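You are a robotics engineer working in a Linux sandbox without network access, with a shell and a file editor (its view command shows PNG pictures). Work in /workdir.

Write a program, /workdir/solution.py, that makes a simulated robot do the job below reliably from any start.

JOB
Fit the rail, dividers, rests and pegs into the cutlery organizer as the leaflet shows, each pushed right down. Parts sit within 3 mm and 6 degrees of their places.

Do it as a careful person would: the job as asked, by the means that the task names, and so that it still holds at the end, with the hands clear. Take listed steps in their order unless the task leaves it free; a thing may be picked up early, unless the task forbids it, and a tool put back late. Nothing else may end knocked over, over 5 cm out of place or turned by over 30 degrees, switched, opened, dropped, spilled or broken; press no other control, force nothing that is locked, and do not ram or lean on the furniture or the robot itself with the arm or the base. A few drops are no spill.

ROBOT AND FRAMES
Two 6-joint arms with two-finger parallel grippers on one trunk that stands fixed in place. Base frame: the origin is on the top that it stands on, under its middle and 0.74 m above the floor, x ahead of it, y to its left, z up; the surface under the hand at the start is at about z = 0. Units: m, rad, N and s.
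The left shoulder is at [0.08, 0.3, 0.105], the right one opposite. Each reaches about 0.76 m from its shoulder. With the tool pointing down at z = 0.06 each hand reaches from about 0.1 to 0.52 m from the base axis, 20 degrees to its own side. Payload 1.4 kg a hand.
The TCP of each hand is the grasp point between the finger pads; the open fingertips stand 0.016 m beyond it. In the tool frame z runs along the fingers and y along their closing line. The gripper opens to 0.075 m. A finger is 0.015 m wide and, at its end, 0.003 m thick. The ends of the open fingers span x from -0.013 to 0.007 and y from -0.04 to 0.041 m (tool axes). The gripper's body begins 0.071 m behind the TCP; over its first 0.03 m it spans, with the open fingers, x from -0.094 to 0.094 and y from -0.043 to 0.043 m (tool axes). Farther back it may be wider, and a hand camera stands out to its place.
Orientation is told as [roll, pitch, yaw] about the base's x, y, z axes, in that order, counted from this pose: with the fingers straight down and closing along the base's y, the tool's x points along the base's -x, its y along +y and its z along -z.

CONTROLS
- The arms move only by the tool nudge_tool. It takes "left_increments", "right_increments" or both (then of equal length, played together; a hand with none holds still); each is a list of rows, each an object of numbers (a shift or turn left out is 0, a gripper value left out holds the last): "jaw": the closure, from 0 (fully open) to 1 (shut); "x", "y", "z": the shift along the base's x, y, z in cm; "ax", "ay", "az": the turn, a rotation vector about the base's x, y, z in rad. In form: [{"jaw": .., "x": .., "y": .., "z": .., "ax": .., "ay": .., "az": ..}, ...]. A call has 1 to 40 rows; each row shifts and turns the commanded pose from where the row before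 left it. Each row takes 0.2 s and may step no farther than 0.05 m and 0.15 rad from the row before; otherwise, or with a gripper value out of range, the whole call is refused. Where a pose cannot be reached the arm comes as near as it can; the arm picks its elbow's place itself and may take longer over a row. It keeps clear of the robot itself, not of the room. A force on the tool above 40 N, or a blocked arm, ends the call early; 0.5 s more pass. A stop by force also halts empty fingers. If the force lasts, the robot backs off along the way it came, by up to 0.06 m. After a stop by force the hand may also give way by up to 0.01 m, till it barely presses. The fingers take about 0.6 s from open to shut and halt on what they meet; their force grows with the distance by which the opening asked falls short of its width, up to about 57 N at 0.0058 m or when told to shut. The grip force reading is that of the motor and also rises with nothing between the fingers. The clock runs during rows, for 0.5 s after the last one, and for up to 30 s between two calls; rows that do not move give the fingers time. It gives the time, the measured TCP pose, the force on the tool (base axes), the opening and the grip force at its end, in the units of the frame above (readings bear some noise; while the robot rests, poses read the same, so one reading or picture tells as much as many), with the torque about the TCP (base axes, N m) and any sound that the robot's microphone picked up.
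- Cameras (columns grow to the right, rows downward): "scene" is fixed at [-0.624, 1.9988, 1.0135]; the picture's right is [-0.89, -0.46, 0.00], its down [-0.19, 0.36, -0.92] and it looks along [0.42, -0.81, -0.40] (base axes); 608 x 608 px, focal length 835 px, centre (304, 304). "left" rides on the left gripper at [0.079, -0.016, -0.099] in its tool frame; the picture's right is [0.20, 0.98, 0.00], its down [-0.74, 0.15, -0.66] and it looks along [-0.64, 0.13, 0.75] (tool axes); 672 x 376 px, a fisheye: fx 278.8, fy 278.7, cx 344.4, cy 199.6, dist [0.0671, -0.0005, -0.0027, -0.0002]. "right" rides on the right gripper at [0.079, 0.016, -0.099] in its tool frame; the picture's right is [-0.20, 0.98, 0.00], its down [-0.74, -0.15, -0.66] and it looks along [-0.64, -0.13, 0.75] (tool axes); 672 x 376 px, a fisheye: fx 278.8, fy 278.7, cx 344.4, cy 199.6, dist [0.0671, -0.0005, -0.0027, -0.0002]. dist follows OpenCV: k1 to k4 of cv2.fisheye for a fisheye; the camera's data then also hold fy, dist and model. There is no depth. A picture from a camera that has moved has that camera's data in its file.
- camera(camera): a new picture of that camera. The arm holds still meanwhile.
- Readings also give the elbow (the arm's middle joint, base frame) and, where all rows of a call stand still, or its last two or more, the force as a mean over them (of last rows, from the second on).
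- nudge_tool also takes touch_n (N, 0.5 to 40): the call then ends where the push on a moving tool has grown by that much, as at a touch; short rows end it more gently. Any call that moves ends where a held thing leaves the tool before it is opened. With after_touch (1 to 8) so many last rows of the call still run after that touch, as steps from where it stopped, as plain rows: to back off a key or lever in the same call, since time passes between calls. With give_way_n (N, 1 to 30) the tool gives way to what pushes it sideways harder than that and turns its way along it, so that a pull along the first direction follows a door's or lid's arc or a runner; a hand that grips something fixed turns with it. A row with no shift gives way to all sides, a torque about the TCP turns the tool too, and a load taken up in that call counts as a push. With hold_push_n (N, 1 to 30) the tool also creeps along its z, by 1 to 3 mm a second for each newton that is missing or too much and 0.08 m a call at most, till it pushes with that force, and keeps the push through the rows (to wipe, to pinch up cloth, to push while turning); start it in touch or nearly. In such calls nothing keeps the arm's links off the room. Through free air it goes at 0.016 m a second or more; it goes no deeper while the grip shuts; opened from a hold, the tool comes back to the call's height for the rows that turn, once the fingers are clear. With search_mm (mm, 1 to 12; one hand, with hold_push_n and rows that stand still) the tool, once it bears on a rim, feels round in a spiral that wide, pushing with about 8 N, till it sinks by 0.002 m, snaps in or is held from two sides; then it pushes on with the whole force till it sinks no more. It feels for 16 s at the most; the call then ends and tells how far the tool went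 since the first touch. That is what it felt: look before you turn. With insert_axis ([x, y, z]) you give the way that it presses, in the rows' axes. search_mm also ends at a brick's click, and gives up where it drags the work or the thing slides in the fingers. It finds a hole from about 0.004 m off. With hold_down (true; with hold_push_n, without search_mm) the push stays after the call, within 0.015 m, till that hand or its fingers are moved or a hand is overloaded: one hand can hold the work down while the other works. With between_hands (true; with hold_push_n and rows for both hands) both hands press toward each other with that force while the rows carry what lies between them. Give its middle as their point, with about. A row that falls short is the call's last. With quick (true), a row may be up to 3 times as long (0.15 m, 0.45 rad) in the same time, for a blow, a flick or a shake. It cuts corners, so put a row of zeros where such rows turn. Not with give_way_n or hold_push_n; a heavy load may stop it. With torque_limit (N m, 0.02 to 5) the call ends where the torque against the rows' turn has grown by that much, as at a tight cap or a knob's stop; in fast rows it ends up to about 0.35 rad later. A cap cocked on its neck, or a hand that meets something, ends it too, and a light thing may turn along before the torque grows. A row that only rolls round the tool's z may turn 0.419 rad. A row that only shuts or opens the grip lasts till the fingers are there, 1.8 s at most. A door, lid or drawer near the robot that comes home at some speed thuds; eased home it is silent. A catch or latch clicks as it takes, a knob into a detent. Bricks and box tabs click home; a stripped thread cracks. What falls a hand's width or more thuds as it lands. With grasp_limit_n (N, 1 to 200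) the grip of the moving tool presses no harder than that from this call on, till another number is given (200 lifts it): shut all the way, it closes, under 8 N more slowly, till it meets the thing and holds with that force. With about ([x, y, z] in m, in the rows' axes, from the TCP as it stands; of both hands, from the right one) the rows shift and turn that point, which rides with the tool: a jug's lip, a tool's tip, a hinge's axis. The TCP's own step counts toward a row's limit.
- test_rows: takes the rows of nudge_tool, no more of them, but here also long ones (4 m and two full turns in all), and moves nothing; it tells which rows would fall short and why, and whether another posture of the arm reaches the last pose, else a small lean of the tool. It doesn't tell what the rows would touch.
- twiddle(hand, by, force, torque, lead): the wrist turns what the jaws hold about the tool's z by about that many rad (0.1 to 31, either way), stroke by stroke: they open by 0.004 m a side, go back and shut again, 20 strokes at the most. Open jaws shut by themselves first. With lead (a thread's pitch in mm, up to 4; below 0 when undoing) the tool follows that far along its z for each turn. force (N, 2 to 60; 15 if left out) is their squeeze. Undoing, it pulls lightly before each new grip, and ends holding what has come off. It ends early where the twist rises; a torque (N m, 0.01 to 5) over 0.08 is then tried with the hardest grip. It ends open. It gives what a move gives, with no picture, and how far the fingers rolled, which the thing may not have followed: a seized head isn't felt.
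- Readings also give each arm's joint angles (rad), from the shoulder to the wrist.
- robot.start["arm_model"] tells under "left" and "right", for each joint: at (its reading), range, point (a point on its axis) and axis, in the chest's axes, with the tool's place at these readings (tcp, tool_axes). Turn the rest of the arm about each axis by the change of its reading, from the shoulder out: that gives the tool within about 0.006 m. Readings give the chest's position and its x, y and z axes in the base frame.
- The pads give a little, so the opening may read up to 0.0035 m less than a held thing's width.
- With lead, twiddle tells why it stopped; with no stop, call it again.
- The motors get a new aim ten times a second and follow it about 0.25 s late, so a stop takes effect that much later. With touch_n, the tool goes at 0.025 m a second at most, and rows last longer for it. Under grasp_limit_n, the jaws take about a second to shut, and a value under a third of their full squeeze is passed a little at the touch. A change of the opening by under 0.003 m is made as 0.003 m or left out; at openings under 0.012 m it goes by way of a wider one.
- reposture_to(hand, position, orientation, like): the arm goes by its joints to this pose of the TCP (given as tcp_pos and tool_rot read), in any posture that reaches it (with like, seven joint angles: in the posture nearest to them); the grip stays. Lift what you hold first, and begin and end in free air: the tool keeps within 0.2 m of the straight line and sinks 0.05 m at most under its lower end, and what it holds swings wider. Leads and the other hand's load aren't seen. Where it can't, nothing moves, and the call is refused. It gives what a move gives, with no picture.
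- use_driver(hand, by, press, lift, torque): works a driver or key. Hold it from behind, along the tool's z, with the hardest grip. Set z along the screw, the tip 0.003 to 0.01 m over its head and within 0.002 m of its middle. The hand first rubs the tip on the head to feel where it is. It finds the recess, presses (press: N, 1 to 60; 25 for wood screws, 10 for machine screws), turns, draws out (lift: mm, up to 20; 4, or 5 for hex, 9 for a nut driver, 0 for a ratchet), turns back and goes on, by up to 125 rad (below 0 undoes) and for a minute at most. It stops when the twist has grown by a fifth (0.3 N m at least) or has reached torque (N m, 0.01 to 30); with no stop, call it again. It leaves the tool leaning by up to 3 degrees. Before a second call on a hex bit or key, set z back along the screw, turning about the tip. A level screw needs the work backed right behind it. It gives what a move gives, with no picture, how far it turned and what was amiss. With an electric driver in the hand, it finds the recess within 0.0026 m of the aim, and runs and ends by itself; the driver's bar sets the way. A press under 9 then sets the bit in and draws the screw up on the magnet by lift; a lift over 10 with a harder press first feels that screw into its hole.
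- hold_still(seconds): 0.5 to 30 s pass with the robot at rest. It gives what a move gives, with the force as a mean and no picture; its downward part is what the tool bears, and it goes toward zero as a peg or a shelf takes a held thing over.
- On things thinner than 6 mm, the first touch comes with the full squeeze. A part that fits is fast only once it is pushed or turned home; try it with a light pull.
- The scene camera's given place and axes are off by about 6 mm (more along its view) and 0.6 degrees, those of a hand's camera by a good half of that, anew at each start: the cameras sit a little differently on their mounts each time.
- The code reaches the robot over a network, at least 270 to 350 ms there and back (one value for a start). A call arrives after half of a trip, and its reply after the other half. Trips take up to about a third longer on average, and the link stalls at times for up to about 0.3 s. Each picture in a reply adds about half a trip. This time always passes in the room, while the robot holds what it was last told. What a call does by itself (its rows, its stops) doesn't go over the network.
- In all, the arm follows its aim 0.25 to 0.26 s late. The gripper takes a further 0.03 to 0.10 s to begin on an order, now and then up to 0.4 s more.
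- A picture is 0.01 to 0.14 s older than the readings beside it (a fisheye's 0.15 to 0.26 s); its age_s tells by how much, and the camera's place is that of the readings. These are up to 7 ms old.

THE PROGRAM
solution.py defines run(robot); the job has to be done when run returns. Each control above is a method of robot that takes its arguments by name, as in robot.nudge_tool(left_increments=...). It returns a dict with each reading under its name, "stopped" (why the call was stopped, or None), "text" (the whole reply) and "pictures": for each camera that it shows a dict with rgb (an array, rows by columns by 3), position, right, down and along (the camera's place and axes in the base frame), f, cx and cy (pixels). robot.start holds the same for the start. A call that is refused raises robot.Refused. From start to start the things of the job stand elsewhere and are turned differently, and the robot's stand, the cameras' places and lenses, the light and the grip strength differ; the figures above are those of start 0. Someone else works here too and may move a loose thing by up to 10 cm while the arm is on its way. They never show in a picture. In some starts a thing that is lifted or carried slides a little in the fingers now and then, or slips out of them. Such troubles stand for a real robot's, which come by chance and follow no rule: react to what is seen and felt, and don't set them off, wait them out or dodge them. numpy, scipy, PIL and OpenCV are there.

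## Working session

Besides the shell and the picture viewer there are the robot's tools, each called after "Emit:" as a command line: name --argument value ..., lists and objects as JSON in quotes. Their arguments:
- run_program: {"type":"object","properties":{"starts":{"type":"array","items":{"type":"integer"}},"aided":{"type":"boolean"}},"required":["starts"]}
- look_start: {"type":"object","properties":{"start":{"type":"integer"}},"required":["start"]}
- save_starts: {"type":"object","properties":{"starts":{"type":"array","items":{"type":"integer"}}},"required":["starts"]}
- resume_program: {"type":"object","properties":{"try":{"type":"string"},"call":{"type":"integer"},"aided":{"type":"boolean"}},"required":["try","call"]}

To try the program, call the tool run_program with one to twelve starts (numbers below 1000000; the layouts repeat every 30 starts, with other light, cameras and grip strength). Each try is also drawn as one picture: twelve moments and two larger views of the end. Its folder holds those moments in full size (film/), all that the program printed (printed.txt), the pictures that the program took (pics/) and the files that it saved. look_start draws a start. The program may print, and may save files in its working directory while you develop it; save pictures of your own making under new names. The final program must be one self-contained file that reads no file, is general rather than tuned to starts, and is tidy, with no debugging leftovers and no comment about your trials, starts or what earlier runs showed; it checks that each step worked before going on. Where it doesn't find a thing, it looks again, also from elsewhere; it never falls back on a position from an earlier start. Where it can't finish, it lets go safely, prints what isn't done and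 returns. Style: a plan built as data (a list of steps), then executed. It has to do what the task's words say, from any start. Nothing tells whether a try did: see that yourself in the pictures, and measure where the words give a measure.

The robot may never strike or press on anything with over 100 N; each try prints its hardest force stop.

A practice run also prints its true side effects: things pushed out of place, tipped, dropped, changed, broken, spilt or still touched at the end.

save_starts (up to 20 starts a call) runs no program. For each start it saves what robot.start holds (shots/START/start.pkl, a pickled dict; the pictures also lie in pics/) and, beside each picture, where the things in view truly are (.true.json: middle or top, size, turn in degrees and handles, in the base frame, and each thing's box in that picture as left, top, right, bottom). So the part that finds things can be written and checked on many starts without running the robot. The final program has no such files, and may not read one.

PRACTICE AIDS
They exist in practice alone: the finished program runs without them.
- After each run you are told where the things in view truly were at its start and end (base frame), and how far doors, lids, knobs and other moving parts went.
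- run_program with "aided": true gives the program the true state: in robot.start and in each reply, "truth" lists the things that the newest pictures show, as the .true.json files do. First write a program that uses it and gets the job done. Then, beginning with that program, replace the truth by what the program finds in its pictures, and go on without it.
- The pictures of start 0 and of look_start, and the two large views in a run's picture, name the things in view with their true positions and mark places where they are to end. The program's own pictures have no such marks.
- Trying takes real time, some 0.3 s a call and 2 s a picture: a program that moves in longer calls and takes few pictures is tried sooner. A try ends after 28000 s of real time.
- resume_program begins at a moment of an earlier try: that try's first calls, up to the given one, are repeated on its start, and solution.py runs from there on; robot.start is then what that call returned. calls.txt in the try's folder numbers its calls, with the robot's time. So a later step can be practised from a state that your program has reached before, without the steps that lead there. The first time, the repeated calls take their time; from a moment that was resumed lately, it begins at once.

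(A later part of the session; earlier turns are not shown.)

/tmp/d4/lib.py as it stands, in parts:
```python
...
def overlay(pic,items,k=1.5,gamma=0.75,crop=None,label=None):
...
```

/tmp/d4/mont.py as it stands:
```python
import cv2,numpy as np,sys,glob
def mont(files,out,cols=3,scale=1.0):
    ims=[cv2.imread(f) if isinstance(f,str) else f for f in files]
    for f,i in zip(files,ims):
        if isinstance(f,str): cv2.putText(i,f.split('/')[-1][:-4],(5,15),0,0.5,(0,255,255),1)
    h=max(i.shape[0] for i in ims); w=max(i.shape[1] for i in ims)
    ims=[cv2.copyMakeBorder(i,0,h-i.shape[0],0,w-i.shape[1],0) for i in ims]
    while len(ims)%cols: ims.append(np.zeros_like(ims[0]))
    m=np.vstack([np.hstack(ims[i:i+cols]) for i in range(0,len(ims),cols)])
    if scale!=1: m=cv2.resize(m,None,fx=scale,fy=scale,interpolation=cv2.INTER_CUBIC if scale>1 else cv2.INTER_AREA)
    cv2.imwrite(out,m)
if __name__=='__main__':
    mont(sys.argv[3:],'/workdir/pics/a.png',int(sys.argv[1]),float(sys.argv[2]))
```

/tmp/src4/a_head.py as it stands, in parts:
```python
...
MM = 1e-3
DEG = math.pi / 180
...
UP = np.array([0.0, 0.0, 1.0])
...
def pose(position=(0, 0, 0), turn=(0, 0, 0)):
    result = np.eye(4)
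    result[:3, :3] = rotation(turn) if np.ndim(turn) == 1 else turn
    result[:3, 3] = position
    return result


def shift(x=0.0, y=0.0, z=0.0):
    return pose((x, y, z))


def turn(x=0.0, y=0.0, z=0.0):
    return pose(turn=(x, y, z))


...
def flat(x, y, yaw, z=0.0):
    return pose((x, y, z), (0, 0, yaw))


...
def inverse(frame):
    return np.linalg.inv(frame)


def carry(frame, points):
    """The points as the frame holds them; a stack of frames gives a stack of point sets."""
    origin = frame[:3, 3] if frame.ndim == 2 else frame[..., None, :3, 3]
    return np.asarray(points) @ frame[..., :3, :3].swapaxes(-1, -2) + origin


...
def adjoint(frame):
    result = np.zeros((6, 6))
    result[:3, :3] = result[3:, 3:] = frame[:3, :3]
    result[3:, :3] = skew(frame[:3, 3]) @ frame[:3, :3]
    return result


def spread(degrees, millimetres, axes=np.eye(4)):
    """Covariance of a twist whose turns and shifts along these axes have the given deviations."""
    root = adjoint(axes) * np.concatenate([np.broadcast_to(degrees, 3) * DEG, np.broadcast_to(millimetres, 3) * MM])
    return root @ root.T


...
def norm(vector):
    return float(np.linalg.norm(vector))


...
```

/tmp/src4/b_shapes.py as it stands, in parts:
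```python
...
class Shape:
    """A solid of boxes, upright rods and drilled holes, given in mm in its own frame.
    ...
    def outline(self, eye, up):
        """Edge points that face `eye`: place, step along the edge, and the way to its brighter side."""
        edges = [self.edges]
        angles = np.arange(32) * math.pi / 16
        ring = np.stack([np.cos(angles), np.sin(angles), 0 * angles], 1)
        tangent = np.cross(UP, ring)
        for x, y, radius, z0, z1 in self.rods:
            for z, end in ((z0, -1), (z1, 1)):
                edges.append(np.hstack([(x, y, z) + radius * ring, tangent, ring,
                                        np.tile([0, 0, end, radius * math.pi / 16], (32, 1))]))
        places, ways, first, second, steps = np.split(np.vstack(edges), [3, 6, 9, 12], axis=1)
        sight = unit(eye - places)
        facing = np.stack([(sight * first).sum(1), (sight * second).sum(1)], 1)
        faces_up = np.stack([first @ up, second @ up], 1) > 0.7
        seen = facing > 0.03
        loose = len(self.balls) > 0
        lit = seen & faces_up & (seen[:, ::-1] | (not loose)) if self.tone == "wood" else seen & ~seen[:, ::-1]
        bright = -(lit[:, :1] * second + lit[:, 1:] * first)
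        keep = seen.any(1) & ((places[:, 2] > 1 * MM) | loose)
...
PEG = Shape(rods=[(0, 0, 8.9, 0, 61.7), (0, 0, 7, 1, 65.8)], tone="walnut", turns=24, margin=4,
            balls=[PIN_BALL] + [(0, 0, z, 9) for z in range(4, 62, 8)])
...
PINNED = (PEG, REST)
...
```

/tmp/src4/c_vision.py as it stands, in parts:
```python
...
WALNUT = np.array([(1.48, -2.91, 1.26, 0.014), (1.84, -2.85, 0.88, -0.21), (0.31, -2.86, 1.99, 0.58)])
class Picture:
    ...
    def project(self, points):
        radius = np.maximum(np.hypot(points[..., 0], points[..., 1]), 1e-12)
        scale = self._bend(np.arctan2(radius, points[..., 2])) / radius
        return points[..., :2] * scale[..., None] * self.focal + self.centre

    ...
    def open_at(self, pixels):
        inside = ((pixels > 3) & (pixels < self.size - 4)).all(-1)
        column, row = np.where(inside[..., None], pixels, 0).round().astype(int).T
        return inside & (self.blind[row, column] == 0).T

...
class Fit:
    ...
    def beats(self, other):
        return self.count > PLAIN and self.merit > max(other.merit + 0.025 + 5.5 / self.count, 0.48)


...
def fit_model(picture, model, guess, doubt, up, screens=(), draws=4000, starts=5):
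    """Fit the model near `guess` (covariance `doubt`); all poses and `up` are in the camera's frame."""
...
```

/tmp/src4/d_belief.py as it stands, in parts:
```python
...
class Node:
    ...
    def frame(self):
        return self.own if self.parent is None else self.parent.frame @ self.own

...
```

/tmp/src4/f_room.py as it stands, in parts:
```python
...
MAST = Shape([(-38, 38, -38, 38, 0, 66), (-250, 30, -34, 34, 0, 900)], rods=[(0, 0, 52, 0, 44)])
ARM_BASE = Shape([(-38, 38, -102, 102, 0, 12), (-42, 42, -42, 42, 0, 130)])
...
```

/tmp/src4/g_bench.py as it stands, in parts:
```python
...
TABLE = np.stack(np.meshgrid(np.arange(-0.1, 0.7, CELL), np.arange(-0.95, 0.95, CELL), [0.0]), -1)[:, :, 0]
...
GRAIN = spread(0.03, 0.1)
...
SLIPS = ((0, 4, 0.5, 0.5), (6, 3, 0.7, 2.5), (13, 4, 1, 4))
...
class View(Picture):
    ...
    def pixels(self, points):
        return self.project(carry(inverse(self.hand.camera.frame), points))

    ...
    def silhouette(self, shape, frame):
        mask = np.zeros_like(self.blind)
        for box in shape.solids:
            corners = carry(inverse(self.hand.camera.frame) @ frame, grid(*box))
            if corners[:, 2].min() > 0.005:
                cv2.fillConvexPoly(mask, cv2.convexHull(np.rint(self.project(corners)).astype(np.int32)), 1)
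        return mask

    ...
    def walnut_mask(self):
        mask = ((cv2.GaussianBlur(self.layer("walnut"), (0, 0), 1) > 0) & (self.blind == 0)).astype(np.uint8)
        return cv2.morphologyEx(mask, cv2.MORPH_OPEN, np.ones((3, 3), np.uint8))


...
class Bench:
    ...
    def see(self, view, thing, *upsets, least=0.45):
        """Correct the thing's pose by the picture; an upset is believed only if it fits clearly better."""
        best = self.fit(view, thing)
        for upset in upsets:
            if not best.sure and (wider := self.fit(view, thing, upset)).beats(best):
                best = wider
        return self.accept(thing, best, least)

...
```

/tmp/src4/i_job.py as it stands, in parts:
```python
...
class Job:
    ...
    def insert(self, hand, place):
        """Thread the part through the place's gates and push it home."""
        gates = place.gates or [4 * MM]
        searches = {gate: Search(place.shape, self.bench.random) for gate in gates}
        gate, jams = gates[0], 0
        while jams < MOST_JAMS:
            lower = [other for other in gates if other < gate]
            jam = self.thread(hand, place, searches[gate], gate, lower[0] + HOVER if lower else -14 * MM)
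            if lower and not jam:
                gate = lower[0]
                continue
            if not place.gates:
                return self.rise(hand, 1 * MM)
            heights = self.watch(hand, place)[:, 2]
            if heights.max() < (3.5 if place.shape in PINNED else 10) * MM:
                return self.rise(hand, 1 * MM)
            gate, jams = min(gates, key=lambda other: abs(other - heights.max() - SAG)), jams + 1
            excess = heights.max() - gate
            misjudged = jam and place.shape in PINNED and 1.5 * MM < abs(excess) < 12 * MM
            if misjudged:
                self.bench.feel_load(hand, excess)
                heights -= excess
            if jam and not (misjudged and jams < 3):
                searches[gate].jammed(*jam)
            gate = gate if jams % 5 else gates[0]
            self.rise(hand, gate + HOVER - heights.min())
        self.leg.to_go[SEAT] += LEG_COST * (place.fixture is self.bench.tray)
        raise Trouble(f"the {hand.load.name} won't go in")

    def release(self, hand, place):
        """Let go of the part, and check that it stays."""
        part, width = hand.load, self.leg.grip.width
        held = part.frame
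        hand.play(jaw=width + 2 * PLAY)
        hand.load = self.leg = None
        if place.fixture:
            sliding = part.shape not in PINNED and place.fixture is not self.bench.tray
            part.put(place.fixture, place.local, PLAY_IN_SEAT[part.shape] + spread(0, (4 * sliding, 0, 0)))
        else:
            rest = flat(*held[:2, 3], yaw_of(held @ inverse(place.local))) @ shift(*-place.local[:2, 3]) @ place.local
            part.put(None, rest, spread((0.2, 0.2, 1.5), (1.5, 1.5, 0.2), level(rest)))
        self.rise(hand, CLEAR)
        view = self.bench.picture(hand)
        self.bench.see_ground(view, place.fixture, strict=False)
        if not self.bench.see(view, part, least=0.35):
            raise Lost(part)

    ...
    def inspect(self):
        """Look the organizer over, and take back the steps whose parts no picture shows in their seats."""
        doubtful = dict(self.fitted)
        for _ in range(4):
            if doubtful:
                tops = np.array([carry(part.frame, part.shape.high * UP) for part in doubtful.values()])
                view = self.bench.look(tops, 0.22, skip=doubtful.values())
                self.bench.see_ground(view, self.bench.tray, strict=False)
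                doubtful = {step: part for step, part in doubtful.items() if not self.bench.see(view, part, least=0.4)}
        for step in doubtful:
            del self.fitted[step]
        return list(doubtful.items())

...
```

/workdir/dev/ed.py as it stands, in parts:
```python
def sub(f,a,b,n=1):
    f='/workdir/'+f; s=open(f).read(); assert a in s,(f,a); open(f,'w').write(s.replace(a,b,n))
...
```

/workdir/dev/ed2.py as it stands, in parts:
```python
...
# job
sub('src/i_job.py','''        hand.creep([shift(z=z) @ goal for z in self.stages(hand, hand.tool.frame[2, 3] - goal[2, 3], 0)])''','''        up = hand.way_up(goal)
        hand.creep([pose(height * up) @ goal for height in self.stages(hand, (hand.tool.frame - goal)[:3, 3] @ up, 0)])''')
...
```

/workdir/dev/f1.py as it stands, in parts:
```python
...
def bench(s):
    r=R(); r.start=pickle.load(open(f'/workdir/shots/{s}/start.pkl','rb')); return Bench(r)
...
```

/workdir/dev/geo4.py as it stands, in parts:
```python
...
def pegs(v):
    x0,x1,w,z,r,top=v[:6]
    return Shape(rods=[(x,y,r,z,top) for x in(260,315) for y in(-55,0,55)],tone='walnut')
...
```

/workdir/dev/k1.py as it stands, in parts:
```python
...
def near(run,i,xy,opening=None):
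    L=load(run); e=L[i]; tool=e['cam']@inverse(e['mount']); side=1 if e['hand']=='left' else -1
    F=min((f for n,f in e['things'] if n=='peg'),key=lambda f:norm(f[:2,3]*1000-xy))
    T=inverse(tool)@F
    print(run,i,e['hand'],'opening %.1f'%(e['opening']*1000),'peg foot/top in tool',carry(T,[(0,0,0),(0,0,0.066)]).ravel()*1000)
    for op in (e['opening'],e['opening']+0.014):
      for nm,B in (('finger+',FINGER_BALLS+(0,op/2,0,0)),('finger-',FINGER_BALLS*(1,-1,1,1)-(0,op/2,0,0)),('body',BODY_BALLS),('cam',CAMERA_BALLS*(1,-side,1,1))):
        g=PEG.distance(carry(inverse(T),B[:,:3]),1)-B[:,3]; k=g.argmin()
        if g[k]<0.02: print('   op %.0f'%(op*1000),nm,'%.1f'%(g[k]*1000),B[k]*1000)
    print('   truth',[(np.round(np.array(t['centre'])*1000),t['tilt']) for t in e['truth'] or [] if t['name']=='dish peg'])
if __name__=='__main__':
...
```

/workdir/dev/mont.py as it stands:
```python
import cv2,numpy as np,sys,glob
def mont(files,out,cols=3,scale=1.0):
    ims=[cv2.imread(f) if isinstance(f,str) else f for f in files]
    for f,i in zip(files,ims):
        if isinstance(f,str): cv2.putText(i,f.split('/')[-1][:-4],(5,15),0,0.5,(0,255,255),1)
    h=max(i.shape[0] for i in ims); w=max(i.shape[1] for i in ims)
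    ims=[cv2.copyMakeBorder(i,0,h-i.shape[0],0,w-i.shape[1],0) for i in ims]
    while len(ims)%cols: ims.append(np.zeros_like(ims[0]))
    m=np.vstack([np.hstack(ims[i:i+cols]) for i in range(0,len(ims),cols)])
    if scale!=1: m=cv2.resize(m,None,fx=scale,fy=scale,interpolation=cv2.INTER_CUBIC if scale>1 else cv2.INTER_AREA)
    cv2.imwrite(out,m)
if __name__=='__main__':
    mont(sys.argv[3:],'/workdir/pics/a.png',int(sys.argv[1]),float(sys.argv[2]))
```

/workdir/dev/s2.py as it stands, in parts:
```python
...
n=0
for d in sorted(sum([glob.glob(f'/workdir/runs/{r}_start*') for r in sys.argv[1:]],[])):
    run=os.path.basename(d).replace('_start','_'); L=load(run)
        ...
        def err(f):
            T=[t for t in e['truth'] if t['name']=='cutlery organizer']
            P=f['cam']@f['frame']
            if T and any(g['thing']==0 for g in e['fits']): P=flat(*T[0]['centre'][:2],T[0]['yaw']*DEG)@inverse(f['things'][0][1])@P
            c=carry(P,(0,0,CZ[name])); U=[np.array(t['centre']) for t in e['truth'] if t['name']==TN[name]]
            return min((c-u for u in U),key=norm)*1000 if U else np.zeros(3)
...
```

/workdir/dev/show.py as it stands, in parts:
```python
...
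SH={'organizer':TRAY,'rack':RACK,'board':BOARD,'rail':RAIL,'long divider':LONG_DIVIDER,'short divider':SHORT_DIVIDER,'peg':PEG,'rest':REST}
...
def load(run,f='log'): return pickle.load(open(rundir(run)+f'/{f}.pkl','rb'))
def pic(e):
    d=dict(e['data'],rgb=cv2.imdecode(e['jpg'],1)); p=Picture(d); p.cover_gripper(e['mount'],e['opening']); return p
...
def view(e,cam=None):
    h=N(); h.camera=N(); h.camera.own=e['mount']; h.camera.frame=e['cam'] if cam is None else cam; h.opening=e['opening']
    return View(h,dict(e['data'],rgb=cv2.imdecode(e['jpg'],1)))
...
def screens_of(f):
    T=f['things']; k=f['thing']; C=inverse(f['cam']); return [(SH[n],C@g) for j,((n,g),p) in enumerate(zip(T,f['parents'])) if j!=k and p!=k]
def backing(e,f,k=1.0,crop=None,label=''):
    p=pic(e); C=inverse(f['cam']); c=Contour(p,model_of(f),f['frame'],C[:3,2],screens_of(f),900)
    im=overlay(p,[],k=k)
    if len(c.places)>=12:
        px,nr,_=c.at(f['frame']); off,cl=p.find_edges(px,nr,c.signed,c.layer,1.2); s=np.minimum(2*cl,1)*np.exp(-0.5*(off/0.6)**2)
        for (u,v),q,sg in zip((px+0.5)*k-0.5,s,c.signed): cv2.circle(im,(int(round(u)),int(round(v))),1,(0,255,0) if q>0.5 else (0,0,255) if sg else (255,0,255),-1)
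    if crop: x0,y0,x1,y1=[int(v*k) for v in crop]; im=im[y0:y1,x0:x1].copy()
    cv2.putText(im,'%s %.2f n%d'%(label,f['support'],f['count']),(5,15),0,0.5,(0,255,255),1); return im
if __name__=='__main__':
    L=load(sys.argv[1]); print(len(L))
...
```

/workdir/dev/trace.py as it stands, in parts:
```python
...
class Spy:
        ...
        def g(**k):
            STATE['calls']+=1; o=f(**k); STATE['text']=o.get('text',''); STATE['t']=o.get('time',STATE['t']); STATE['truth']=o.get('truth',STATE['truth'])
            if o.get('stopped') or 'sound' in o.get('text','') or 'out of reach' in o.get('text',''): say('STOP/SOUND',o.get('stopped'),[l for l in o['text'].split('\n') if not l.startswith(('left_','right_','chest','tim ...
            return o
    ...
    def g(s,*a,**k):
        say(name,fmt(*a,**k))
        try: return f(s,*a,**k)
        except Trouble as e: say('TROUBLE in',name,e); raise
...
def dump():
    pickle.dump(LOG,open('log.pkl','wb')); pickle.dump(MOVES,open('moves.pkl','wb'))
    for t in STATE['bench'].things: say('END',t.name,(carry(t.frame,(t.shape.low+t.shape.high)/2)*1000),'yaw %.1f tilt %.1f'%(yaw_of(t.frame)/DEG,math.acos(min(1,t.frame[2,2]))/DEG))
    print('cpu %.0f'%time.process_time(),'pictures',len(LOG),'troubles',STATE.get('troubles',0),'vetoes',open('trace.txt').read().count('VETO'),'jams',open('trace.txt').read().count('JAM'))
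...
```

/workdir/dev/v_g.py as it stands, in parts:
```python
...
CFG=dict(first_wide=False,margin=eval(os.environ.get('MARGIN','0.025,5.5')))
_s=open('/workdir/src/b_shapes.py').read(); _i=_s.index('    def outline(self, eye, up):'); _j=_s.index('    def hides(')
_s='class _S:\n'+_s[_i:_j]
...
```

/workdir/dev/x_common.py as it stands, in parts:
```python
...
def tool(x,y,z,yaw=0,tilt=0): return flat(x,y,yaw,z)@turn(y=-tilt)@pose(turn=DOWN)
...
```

```bash
cd /workdir/dev && python3 - <<'EOF'
from show import *
ims=[]
for run,idx in (('042_119',(129,130)),('042_120',(146,147)),('042_112',(120,)),('042_114',(125,)),('042_116',(160,)),('042_121',(140,))):
    L=load(run)
    for i in idx:
        while L[i]['load'] is None or not any(f['thing']==L[i]['load'] for f in L[i]['fits']): i+=1
        e=L[i]; F=[f for f in e['fits'] if f['thing']==e['load']]; x=330 if e['hand']=='left' else 358
        crop=(x-38,75,x+38,235)
        ims+= [overlay(pic(e),[],k=3,crop=crop,label=run[4:]+' %d'%i),backing(e,F[0],3,crop)]
mont(ims,'/workdir/pics/a.png',8)
EOF
sed -n 1,95p ../src/c_vision.py
```

```text
# ---------------------------------------------------------------- pictures

TONES = ("wood", "cherry", "walnut", "dark")
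PLAIN = 50  # a thing with fewer edge points in a picture than this is as good as hidden
FINGER_TIP = np.array([(7, 0, 16), (7, 2.8, 16), (-5, 0, 16), (-5, 2.8, 16), (-19, 0, 2), (-19, 2, 2),
                       (7, 0, -12), (7, 7.3, -12), (-28, 0, -12), (-28, 3, -12)]) * MM
FINGER_ROOT = np.array([(7, 0, -12), (7, 7.3, -12), (-28, 0, -12), (-28, 3, -12), (7, 24, -50), (7, 0, -50),
                        (7, 25, -66), (7, 0, -66), (-75, 0, -66), (-75, 10, -66)]) * MM
PALM = np.array([(x, y, z) for x in (7, -90) for y in (-48, 48) for z in (-66, -100)]) * MM

# Weights on log red, green, blue and 1. One tells cherry from its surroundings,
# three tell walnut from pale wood, from the table and from cherry.
CHERRY = np.array([2.3, -2.6, 0.5, 0])
WALNUT = np.array([(1.48, -2.91, 1.26, 0.014), (1.84, -2.85, 0.88, -0.21), (0.31, -2.86, 1.99, 0.58)])


class Picture:
    """One camera picture, with the channels and the edge search that the fits need."""

    def __init__(self, data):
        self.rgb = np.asarray(data["rgb"]).astype(np.float32)
        self.size = np.array(self.rgb.shape[1::-1])
        self.focal = np.array([data["f"], data.get("fy", data["f"])])
        self.centre = np.array([data["cx"], data["cy"]])
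        self.dist = data.get("dist")
        self.blind = cv2.dilate((cv2.blur(self.rgb.max(2), (5, 5)) < 6).astype(np.uint8), np.ones((9, 9), np.uint8))
        self._slopes = {}

    def _bend(self, angle):
        if self.dist is None:
            return np.tan(np.minimum(angle, 1.4))
        square, k = np.minimum(angle, 1.6) ** 2, self.dist
        return angle * (1 + square * (k[0] + square * (k[1] + square * (k[2] + square * k[3]))))

    def project(self, points):
        radius = np.maximum(np.hypot(points[..., 0], points[..., 1]), 1e-12)
        scale = self._bend(np.arctan2(radius, points[..., 2])) / radius
        return points[..., :2] * scale[..., None] * self.focal + self.centre

    def rays(self, pixels):
        offset = (np.asarray(pixels) - self.centre) / self.focal
        radius = np.maximum(norms(offset), 1e-12)
        table = np.linspace(0, 1.4, 700)
        angle = np.interp(radius, self._bend(table), table)
        return np.concatenate([offset * (np.sin(angle) / radius)[..., None], np.cos(angle)[..., None]], -1)

    def cover_gripper(self, mount, opening):
        """Mark the pixels that the hand itself fills; `mount` is the camera's pose in the tool frame."""
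        pieces = [(piece + (0, opening / 2, 0)) * (1, side, 1)
                  for piece in (FINGER_TIP, FINGER_ROOT) for side in (-1, 1)]
        mask = np.zeros_like(self.blind)
        for piece in pieces + [PALM]:
            for a, b, c in itertools.combinations(carry(inverse(mount), piece), 3):
                sides = np.linspace([a, b, c], [b, c, a], 5, axis=1).reshape(-1, 3)
                cv2.fillPoly(mask, [np.rint(self.project(sides)).astype(np.int32)], 1)
        self.blind |= cv2.dilate(mask, cv2.getStructuringElement(cv2.MORPH_ELLIPSE, (7, 7)))
        self._slopes.clear()

    def open_at(self, pixels):
        inside = ((pixels > 3) & (pixels < self.size - 4)).all(-1)
        column, row = np.where(inside[..., None], pixels, 0).round().astype(int).T
        return inside & (self.blind[row, column] == 0).T

    def levels(self):
        """Log-scale pictures, one below the other, in which each of the TONES is bright."""
        logs = np.dstack([np.log((self.rgb + 8) / 64), np.ones_like(self.blind)])
        return np.vstack([np.log(np.maximum(self.rgb @ (1, 0, -0.3), 0) + 15), logs @ CHERRY, (logs @ WALNUT.T).min(2),
                          -np.log(self.rgb.max(2) + 15)]).astype(np.float32)

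    def layer(self, tone):
        return np.split(self.levels, len(TONES))[TONES.index(tone)]

    def slopes(self, blur):
        """Direction of the levels' slope at each pixel, with a length near 1 at clear edges."""
        if blur not in self._slopes:
            known = np.tile(1 - self.blind.astype(np.float32), (len(TONES), 1))
            smooth = cv2.GaussianBlur(self.levels * known, (0, 0), blur)
            smooth /= cv2.GaussianBlur(known, (0, 0), blur) + 1e-4
            across, down = (cv2.Sobel(smooth, -1, k, 1 - k) * known * (0.3 * blur) for k in (1, 0))
            length = np.sqrt(across ** 2 + down ** 2 + 0.12 ** 2)
            self._slopes[blur] = cv2.merge([across / length, down / length])
        return self._slopes[blur]

    def find_edges(self, pixels, normals, signed, layer, reach):
        """For each point, the offset along its normal to the likeliest edge, and how clear that is (0 to 1)."""
        step = 0.25 if reach < 3 else 0.5
        offsets = np.arange(-reach - 1.5, reach + 1.6, step, dtype=np.float32)
        line = pixels[:, None].astype(np.float32) + offsets[:, None] * normals[:, None].astype(np.float32)
        sideways = (normals[:, None, ::-1] * (1, -1)).astype(np.float32)
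        colour = sum(cv2.remap(self.rgb, line + k * sideways, None, cv2.INTER_CUBIC) for k in (-1.2, 0, 1.2)) / 3
        level = cv2.remap(self.levels, line + layer[:, None], None, cv2.INTER_LINEAR)
        span = round(1.5 / step)
```

View /workdir/pics/a.png

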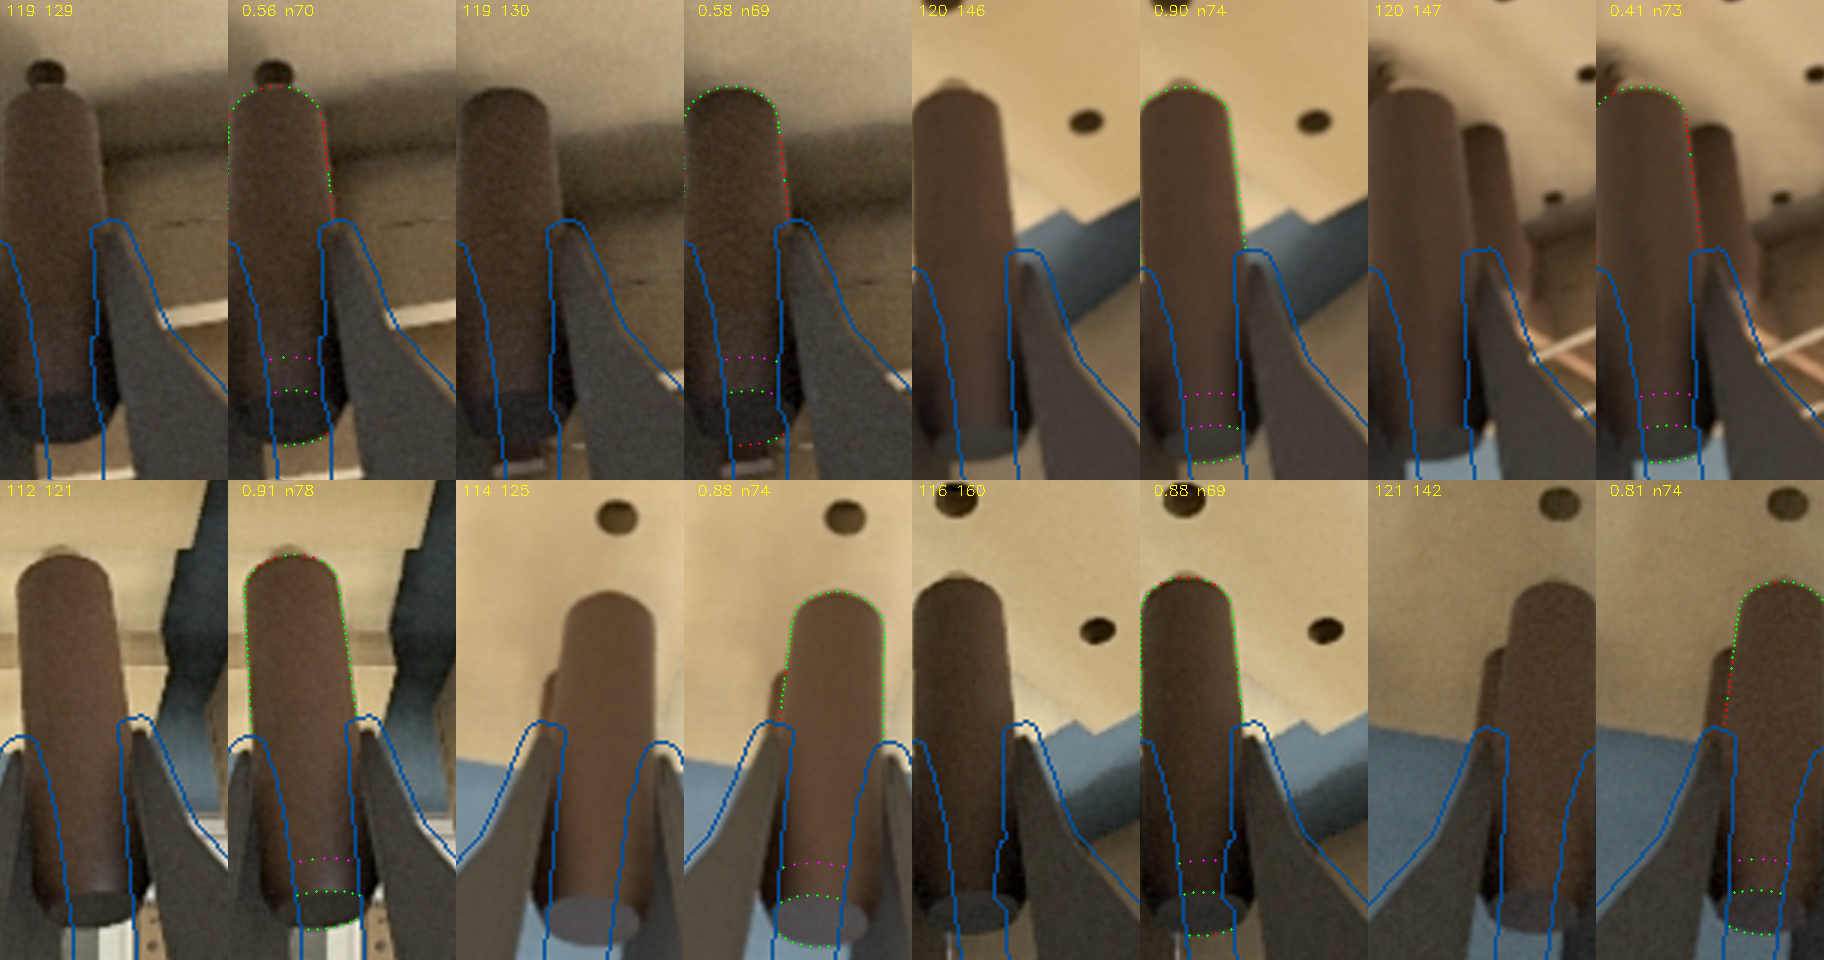

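```bash
cd /workdir/dev && cat > sl.py <<'EOF'
from show import *
def collect(name,runs,every):
    out=[]
    for d in sorted(sum([glob.glob(f'/workdir/runs/{r}_start*') for r in runs],[])):
        run=os.path.basename(d).replace('_start','_'); L=load(run); slid=False; n=0
        for i,e in enumerate(L):
            if e['load'] is None: slid=False; continue
            if e['things'][e['load']][0]!=name: continue
            F=[f for f in e['fits'] if f['thing']==e['load']]
            if not F or slid or F[0]['count']<=50: continue
            st=F[0]; own=e['mount']@st['guess']
            after=e['mount']@inverse(e['cam'])@e['things'][e['load']][1]
            slid=norm((after-own)[:3,3])>0.003
            if slid and name=='rest': continue
            n+=1
            if st['support']<0.68 or n%every==0: out.append((run,i,dict(e,fits=None,truth=None),st))
    return out
def test(e,st,p,shape,offset,slips=None):
    cam=st['cam']; tool=cam@inverse(e['mount']); own=e['mount']@st['guess']
    x,_,z=UP-tool[2,:3]; axes=inverse(own)@turn(y=math.atan2(x,z))
    guess=st['guess']@axes@inverse(offset)@inverse(axes); scr=screens_of(st); up=inverse(cam)[:3,2]
    def fit(upset=0,lead=I4):
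        doubt=st['doubt']+adjoint(guess)@(upset+0*GRAIN)@adjoint(guess).T
        return fit_model(p,[(shape,I4)],guess@lead,doubt,up,scr)
    still=fit(); R=[]
    if not still.sure:
        for far,deg,across,down in slips or SLIPS[1:]:
            f=fit(spread((0,deg,0),(across,0,down),axes),axes@shift(z=far*MM)@inverse(axes))
            if far==0 or (inverse(guess@axes)@f.frame@axes)[2,3]>3*MM: R.append(f)
    best=max((f for f in R if f.beats(still)),key=lambda f:f.merit,default=still)
    tip=lambda F:carry(cam@F,(0,0,-0.01))
    d=(tip(best.frame)-tip(st['guess']))*1000
    return norm(d[:2]),d[2],best is not still,still.support,max([f.merit-still.merit-0.025-5.5/max(f.count,1) for f in R],default=-1)
I4=np.eye(4)
def evaluate(C,shape,label,slips=None):
    rng=np.random.default_rng(0); N=[];P=[]
    for run,i,e,st in C:
        p=pic(e)
        N.append(test(e,st,p,shape,I4,slips)); N.append(test(e,st,p,shape,pose(rng.normal(0,0.5*MM,3)*(1,0,1),(0,rng.normal(0,0.4*DEG),0)),slips))
        P.append(test(e,st,p,shape,pose((rng.normal(0,0.5*MM),0,rng.uniform(4,11)*MM),(0,rng.normal(0,1.5*DEG),0)),slips))
    N=np.array(N);P=np.array(P)
    bad=lambda A:((A[:,0]>2.5)|(abs(A[:,1])>2.5))
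    print(label,'n',len(C),'false',bad(N[::2]).sum(),bad(N[1::2]).sum(),'near',(N[:,4]>-0.04).sum(),'support %.2f'%np.median(N[::2,3]),'| slips missed',(P[:,2]==0).sum(),'bad',bad(P).sum(),'err lat %.2f z %.2f'%(np.median(P[:,0]),np.median(abs(P[:,1]))),flush=True)
if __name__=='__main__':
    C=collect('peg',['042'],3); pickle.dump(C,open('/tmp/pegs.pkl','wb')); t0=time.time(); evaluate(C,PEG,'V0'); print(time.time()-t0)
EOF
python3 sl.py
```

```text
V0 n 97 false 1 5 near 11 support 0.84 | slips missed 2 bad 11 err lat 0.26 z 0.24
27.90136480331421
```

```bash
cd /workdir/dev && cat > sl2.py <<'EOF'
from sl import *
import copy
C=pickle.load(open('/tmp/pegs.pkl','rb'))
def variant(drop,dense,unsigned=False):
    S=copy.copy(PEG)
    def outline(eye,up):
        P,W,B=Shape.outline(S,eye,up)
        if drop:
            k=~((abs(P[:,2]-0.0617)<1e-6)&~B.any(1)); P,W,B=P[k],W[k],B[k]
        top=abs(P[:,2]-0.0658)<1e-6
        if unsigned: B[top]=0
        if dense>1:
            ex=[[carry(turn(z=j*math.pi/16/dense),A[top]) for A in (P,W,B)] for j in range(1,dense)]
            P,W,B=[np.vstack([A]+[x[n] for x in ex]) for n,A in enumerate((P,W,B))]
        return [P,W,B]
    S.outline=outline; return S
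for a in sys.argv[1:]: evaluate(C,variant(*eval(a)),a)
EOF
(python3 sl2.py 1,1 1,2 1,3 1,4 > /tmp/a.txt & python3 sl2.py 0,3 1,3,1 1,2,1 1,5 > /tmp/b.txt; wait); cat /tmp/a.txt /tmp/b.txt
```

```text
1,1 n 97 false 2 3 near 10 support 0.87 | slips missed 4 bad 12 err lat 0.25 z 0.25
1,2 n 97 false 1 0 near 7 support 0.87 | slips missed 0 bad 4 err lat 0.24 z 0.23
1,3 n 97 false 1 0 near 3 support 0.87 | slips missed 1 bad 5 err lat 0.24 z 0.22
1,4 n 97 false 1 0 near 3 support 0.87 | slips missed 0 bad 3 err lat 0.25 z 0.22
0,3 n 97 false 1 1 near 3 support 0.86 | slips missed 1 bad 5 err lat 0.22 z 0.21
1,3,1 n 97 false 0 0 near 3 support 0.89 | slips missed 2 bad 5 err lat 0.28 z 0.36
1,2,1 n 97 false 1 2 near 5 support 0.88 | slips missed 2 bad 8 err lat 0.28 z 0.32
1,5 n 97 false 0 0 near 5 support 0.88 | slips missed 0 bad 4 err lat 0.26 z 0.22
```

```bash
cd /workdir/dev && cat > sl3.py <<'EOF'
from sl import *
import copy,collections
def variant(n):
    S=copy.copy(PEG)
    def outline(eye,up):
        P,W,B=Shape.outline(S,eye,up); w=np.where(abs(P[:,2]-0.0658)<1e-6,n,1)
        return [np.repeat(A,w,axis=0) for A in (P,W,B)]
    S.outline=outline; return S
if sys.argv[1]=='held':
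    C=pickle.load(open('/tmp/pegs.pkl','rb'))
    for n in (3,4): evaluate(C,variant(n),n)
    sys.exit()
V=[variant(1),variant(3),variant(4)]; R=collections.defaultdict(list)
for d in sorted(sum([glob.glob(f'/workdir/runs/{r}_start*') for r in sys.argv[1:]],[])):
    run=os.path.basename(d).replace('_start','_'); L=load(run)
    for i,e in enumerate(L):
        F=[f for f in e['fits'] if f['things'][f['thing']][0]=='peg' and f['thing']!=e['load'] and f['count']>50]
        if not F: continue
        F=[max((f for f in F if f['thing']==k),key=lambda f:f['support']) for k in {f['thing'] for f in F}]; p=pic(e)
        T=[t for t in e['truth'] if t['name']=='cutlery organizer']
        for f in F:
            def err(P):
                P=f['cam']@P
                if T: P=flat(*T[0]['centre'][:2],T[0]['yaw']*DEG)@inverse(f['things'][0][1])@P
                c=carry(P,(0,0,0.0279)); U=[(norm(c-t['centre']),t['tilt']) for t in e['truth'] if t['name']=='dish peg']
                return min(U) if U else (1,0)
            G=[fit_model(p,[(S,I4)],f['guess'],f['doubt'],inverse(f['cam'])[:3,2],screens_of(f)) for S in V]
            up=(f['cam']@f['frame'])[2,2]>0.98; dd,tilt=err(f['frame'])
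            kind=('stand' if up else 'lying')+(' true' if dd<0.012 and (tilt<6)==up else ' false')
            R[kind].append([g.support for g in G]+[err(g.frame)[0]*1000 for g in G])
            if kind=='stand false' and G[0].support>0.25: print(run,i,np.round(R[kind][-1],2))
for k,v in R.items(): print(k,len(v)); print(np.percentile(v,[1,5,25,50,95],axis=0).round(2).T)
EOF
(python3 sl3.py held > /tmp/a.txt; python3 sl3.py 041 >> /tmp/a.txt) & python3 sl3.py 042 > /tmp/b.txt; wait; cat /tmp/a.txt; echo; cat /tmp/b.txt
```

```text
3 n 97 false 1 1 near 4 support 0.85 | slips missed 0 bad 4 err lat 0.25 z 0.23
4 n 97 false 1 0 near 4 support 0.86 | slips missed 0 bad 4 err lat 0.25 z 0.23
041_31 10 [ 0.77  0.75  0.73 15.34 15.33 15.33]
041_31 11 [ 0.88  0.88  0.89 14.97 14.9  14.83]
041_31 13 [ 0.46  0.46  0.44 33.89 33.85 23.4 ]
041_31 29 [  0.51   0.5    0.46 220.49 220.75 218.91]
041_33 13 [ 0.4   0.4   0.38 18.37 19.   13.72]
041_33 75 [  0.51   0.47   0.47 152.86 152.21 152.11]
041_33 102 [ 0.26  0.25  0.27 62.98 62.91 62.83]
041_33 103 [ 0.33  0.36  0.37 64.2  64.06 64.27]
041_33 110 [ 0.31  0.23  0.22 63.83 63.62 64.1 ]
041_33 127 [  0.5    0.5    0.49 150.86 151.96 148.99]
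041_33 153 [ 0.71  0.65  0.6  41.05 41.13 36.97]
041_37 17 [  0.5    0.46   0.44 114.82 115.23 112.59]
041_37 36 [  0.53   0.51   0.52  95.78 104.03 102.63]
041_37 57 [ 0.38  0.38  0.38 23.71 23.7  23.71]
041_37 129 [ 0.44  0.42  0.44 75.37 77.76 77.51]
041_42 12 [ 0.38  0.4   0.41 13.55 13.9  14.07]
041_42 50 [ 0.56  0.51  0.51 98.26 98.15 98.29]
041_42 54 [  0.49   0.44   0.47 135.97 137.84 136.15]
041_42 57 [  0.43   0.43   0.42 144.6  144.66 144.49]
041_42 61 [ 0.45  0.43  0.45 85.26 85.05 86.17]
041_42 94 [  0.42   0.42   0.43 180.06 180.06 178.57]
041_42 107 [ 0.25  0.25  0.27 78.   65.43 65.48]
041_48 9 [ 0.79  0.77  0.77 25.05 25.07 25.08]
041_48 10 [ 0.81  0.82  0.82 24.23 24.25 24.26]
041_48 11 [ 0.91  0.92  0.92 22.5  22.48 22.49]
041_48 22 [  0.47   0.5    0.41 157.14 158.54 156.99]
041_48 49 [ 0.32  0.32  0.32 14.26 14.38 14.79]
041_48 143 [0.67 0.63 0.63 9.96 9.96 9.96]
041_48 159 [ 0.6   0.3   0.31  9.88 10.03 10.03]
041_52 50 [  0.46   0.41   0.49 114.98 121.2  115.01]
041_52 66 [  0.43   0.36   0.37 139.17 138.78 138.75]
041_52 67 [  0.44   0.36   0.38 141.09 142.65 141.  ]
stand false 36
[[  0.1    0.19   0.37   0.45   0.83]
 [  0.12   0.2    0.36   0.43   0.83]
 [  0.17   0.21   0.37   0.44   0.84]
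 [  9.91  12.65  24.1   64.01 162.87]
 [  9.98  12.93  24.11  63.84 163.92]
 [  9.98  12.79  23.63  64.19 162.39]]
lying true 118
[[0.51 0.6  0.71 0.78 0.89]
 [0.45 0.57 0.71 0.78 0.9 ]
 [0.51 0.58 0.71 0.79 0.9 ]
 [0.22 0.46 0.99 1.64 9.59]
 [0.27 0.45 1.13 1.67 9.94]
 [0.27 0.56 1.1  1.61 9.53]]
stand true 77
[[0.61 0.69 0.79 0.82 0.92]
 [0.55 0.63 0.75 0.81 0.92]
 [0.53 0.61 0.75 0.8  0.93]
 [0.24 0.28 0.48 0.83 3.6 ]
 [0.26 0.3  0.47 0.85 3.58]
 [0.26 0.29 0.48 0.86 3.58]]
lying false 195
[[  0.29   0.38   0.45   0.49   0.66]
 [  0.22   0.33   0.43   0.47   0.59]
 [  0.24   0.33   0.43   0.49   0.63]
 [ 13.72  49.56  93.37 109.61 234.3 ]
 [ 12.87  52.38  92.17 113.41 236.25]
 [ 12.67  47.43  92.82 114.36 234.88]]

042_120 136 [ 0.46  0.32  0.31 12.84 13.1  13.07]
042_120 167 [ 0.28  0.27  0.28 12.92 12.91 12.91]
042_120 168 [ 0.34  0.35  0.34 12.85 12.86 12.86]
042_120 169 [ 0.32  0.33  0.34 12.77 12.81 12.81]
042_120 170 [ 0.62  0.53  0.51 11.06 11.3  11.38]
042_120 171 [ 0.44  0.38  0.35 10.19 10.31 10.4 ]
042_120 172 [ 0.56  0.49  0.51 10.5  10.04 10.1 ]
042_120 173 [ 0.56  0.48  0.48 13.7  10.11 22.92]
stand true 276
[[0.57 0.65 0.76 0.82 0.93]
 [0.58 0.65 0.75 0.81 0.93]
 [0.57 0.65 0.75 0.81 0.93]
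 [0.17 0.25 0.62 1.01 3.4 ]
 [0.16 0.23 0.63 1.01 3.4 ]
 [0.16 0.23 0.64 1.01 3.39]]
stand false 11
[[ 0.04  0.04  0.25  0.34  0.59]
 [ 0.04  0.06  0.26  0.33  0.51]
 [ 0.09  0.09  0.26  0.34  0.51]
 [10.22 10.34 11.91 12.84 60.75]
 [10.05 10.08 10.81 12.81 54.83]
 [10.13 10.25 11.98 12.86 53.07]]
lying false 11
[[ 0.37  0.4   0.5   0.52  0.77]
 [ 0.33  0.36  0.46  0.58  0.78]
 [ 0.42  0.45  0.52  0.56  0.79]
 [12.26 12.37 15.13 24.77 30.88]
 [ 6.41  6.75 14.71 17.8  28.67]
 [ 5.32  6.86 14.3  16.16 29.58]]
lying true 8
[[0.67 0.68 0.72 0.76 0.83]
 [0.45 0.51 0.67 0.75 0.85]
 [0.66 0.66 0.69 0.82 0.86]
 [1.15 1.2  1.88 3.05 4.47]
 [1.13 1.28 1.65 2.7  8.73]
 [0.92 0.96 1.46 2.72 6.58]]
```

```bash
cd /workdir/dev && cat > /tmp/e.py <<'EOF'
from ed import *
sub('src/b_shapes.py','''                edges.append(np.hstack([(x, y, z) + radius * ring, tangent, ring,
                                        np.tile([0, 0, end, radius * math.pi / 16], (32, 1))]))
''','''                rim = [(x, y, z) + radius * ring, tangent, ring, np.tile([0, 0, end, radius * math.pi / 16], (32, 1))]
                edges += [np.hstack(rim)] * (4 if z == self.high[2] else 1)  # only the top tells how deep a peg sits
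''')
sub('src/i_job.py','(3.5 if place.shape in PINNED else 10)','(2.5 if place.shape in PINNED else 10)')
sub('src/i_job.py','least=0.35):','least=0.5):')
sub('src/i_job.py','self.bench.see(view, part, least=0.4)}','self.bench.see(view, part, least=0.5)}')
EOF
PYTHONPATH=. python3 /tmp/e.py; cat > fs.py <<'EOF'
from show import *
def go(run,pos,lo,hi):
    L=load(run); ims=[]
    for i in range(lo,hi):
        e=L[i]; v=view(e); P=np.array(pos)*MM; c=carry(inverse(e['cam']),P); px=v.project(c)
        if c[2]>0 and v.open_at(px[None])[0]:
            x,y=px.round().astype(int); m=v.walnut_mask(); n=m[max(0,y-25):y+25,max(0,x-25):x+25].sum()
            im=np.pad((255*(v.rgb[...,::-1]/255)**0.75).astype(np.uint8),((40,40),(40,40),(0,0))); mm=np.pad(m,40)
            cs,_=cv2.findContours(mm,cv2.RETR_LIST,cv2.CHAIN_APPROX_NONE); im=np.ascontiguousarray(im); cv2.drawContours(im,cs,-1,(0,255,0),1)
            im=cv2.resize(im[y:y+80,x:x+80],None,fx=2,fy=2); cv2.putText(im,'%d d%.0f n%d'%(i,norm(c)*100,n),(3,13),0,0.45,(0,255,255),1); ims.append(im)
    return ims
if __name__=='__main__':
    ims=go('042_113',(17,-458,22),8,79)+go('042_117',(142,51,22),8,41); print(len(ims)); mont(ims,'/workdir/pics/a.png',10)
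EOF
python3 fs.py
```

```text
49
```

View /workdir/pics/a.png

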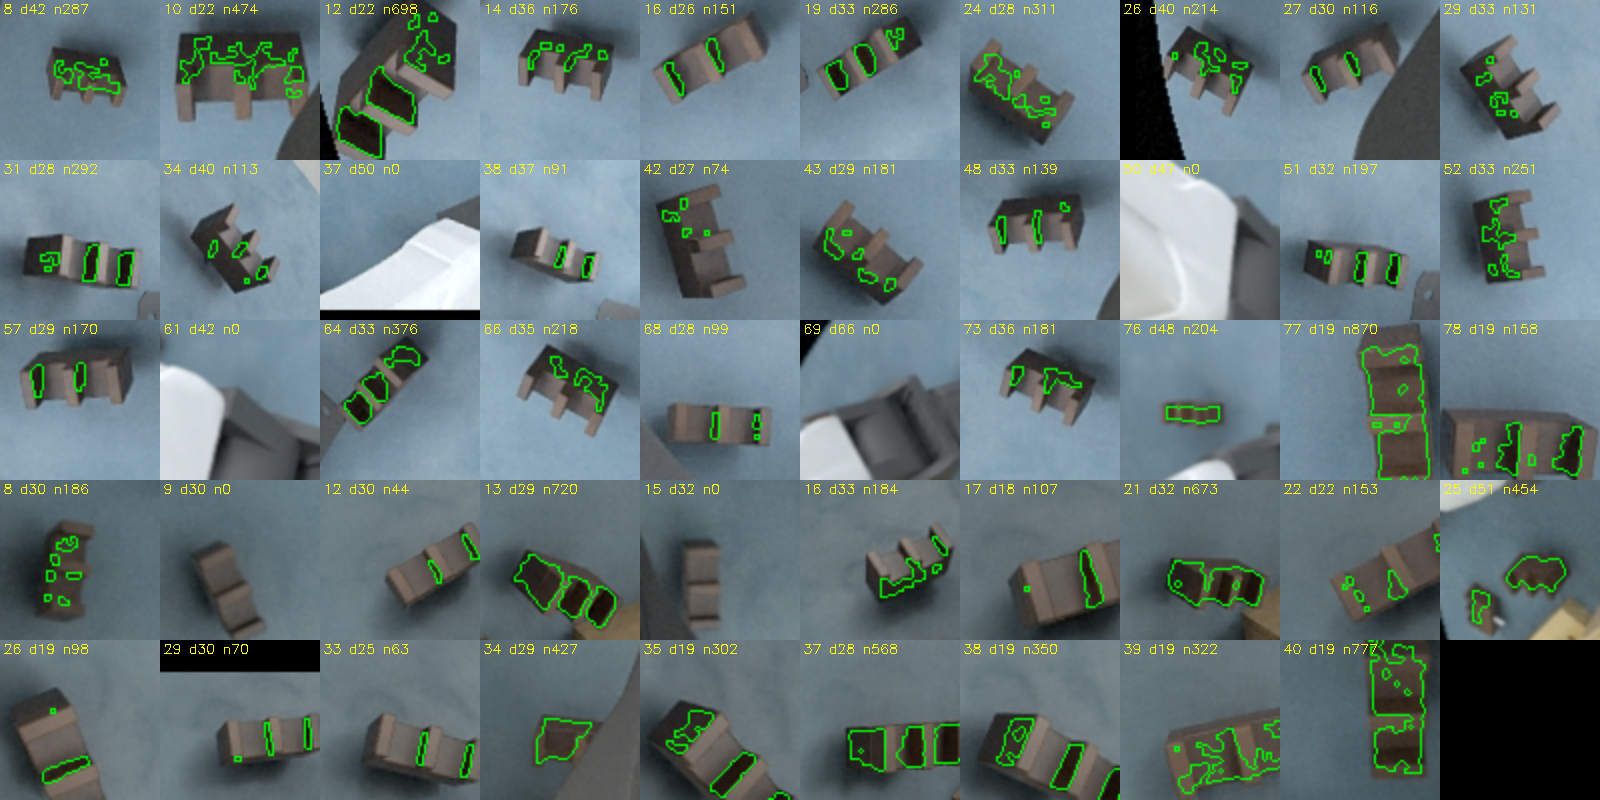

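```bash
cd /workdir/dev && cat > col1.py <<'EOF'
from show import *
def samples(d):
    L=pickle.load(open(d+'/log.pkl','rb')); out={}; rng=np.random.default_rng(0)
    for i,e in enumerate(L):
        if i<8 or i%2: continue
        v=view(e); S=out.setdefault(e['hand'],{}); logs=np.log((cv2.GaussianBlur(v.rgb,(0,0),1)+8)/64)
        things=[(n,f) for n,f in e['things'] if f[2,3]>-0.5]; sil=[v.silhouette(SH[n],f) for n,f in things]
        def add(k,m):
            x=logs[(m>0)&(v.blind==0)] if k!='finger' else logs[m>0]
            if len(x)>30: S.setdefault(k,[]).append(x[rng.choice(len(x),200)])
        er=lambda m,k=5:cv2.erode(m,np.ones((k,k),np.uint8)); di=lambda m,k=9:cv2.dilate(m,np.ones((k,k),np.uint8))
        wal=sum([s for (n,f),s in zip(things,sil) if n in('peg','rest')]); ch=sil[3]
        for j,((n,f),s) in enumerate(zip(things,sil)):
            good=[x for x in e['fits'] if x['thing']==j and x['support']>0.6]
            if n=='rest' and good and f[2,3]<0.012: add('rest',er(s))
            if n=='peg' and good: add('peg',er(s))
            if n in('organizer','board') and good: add('wood',er(s,9)*(di(wal)==0)*(di(ch)==0))
        base=[v.silhouette(ARM_BASE,shift(0.06,y)) for y in(0.3,-0.3)]+[v.silhouette(MAST,np.eye(4))]
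        tab=np.zeros_like(v.blind); px=v.pixels(TABLE[(TABLE[...,0]>0)&(TABLE[...,0]<0.42)&(abs(TABLE[...,1])<0.6)]); px=px[v.open_at(px)].round().astype(int); tab[px[:,1],px[:,0]]=1
        add('table',tab*(di(sum(sil+base),15)==0))
        add('finger',er(v.blind,21)*(v.rgb.max(2)>12))
    return {h:{k:np.array(x) for k,x in S.items()} for h,S in out.items()}
if __name__=='__main__':
    D={}
    for d in sorted(sum([glob.glob(f'/workdir/runs/{r}_start*') for r in sys.argv[2:]],[])):
        for h,S in samples(d).items(): D[os.path.basename(d),h]=S
    pickle.dump(D,open(sys.argv[1],'wb'))
EOF
(python3 col1.py /tmp/col_a.pkl 042 & python3 col1.py /tmp/col_b.pkl 033 041; wait); python3 - <<'EOF'
from lib import *
D=pickle.load(open('/tmp/col_a.pkl','rb'))
np.set_printoptions(precision=2)
ch=lambda x:np.median(np.stack([x[...,0]-x[...,1],x[...,2]-x[...,1]],-1).reshape(-1,2),0)
for k,S in D.items():
    if 'rest' in S and 'table' in S:
        r=S['rest'].reshape(-1,3); w=np.c_[r,np.ones(len(r))]@WALNUT.T
        print(k[0][-3:],k[1][0],'rest',ch(S['rest']),'wood',ch(S['wood']),'table',ch(S['table']),'finger',ch(S['finger']),'W',np.median(w,0),'hit %.2f'%(w.min(1)>0).mean())
EOF
```

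```text
Traceback (most recent call last):
  File "/workdir/dev/col1.py", line 26, in <module>
    for h,S in samples(d).items(): D[os.path.basename(d),h]=S
               ~~~~~~~^^^
  File "/workdir/dev/col1.py", line 3, in samples
    L=pickle.load(open(d+'/log.pkl','rb')); out={}; rng=np.random.default_rng(0)
                  ~~~~^^^^^^^^^^^^^^^^^^^
FileNotFoundError: [Errno 2] No such file or directory: '/workdir/runs/033_start100/log.pkl'
Traceback (most recent call last):
  File "/workdir/dev/col1.py", line 26, in <module>
    for h,S in samples(d).items(): D[os.path.basename(d),h]=S
               ~~~~~~~^^^
  File "/workdir/dev/col1.py", line 12, in samples
    wal=sum([s for (n,f),s in zip(things,sil) if n in('peg','rest')]); ch=sil[3]
                                                                          ~~~^^^
IndexError: list index out of range
Traceback (most recent call last):
  File "<stdin>", line 2, in <module>
FileNotFoundError: [Errno 2] No such file or directory: '/tmp/col_a.pkl'
```

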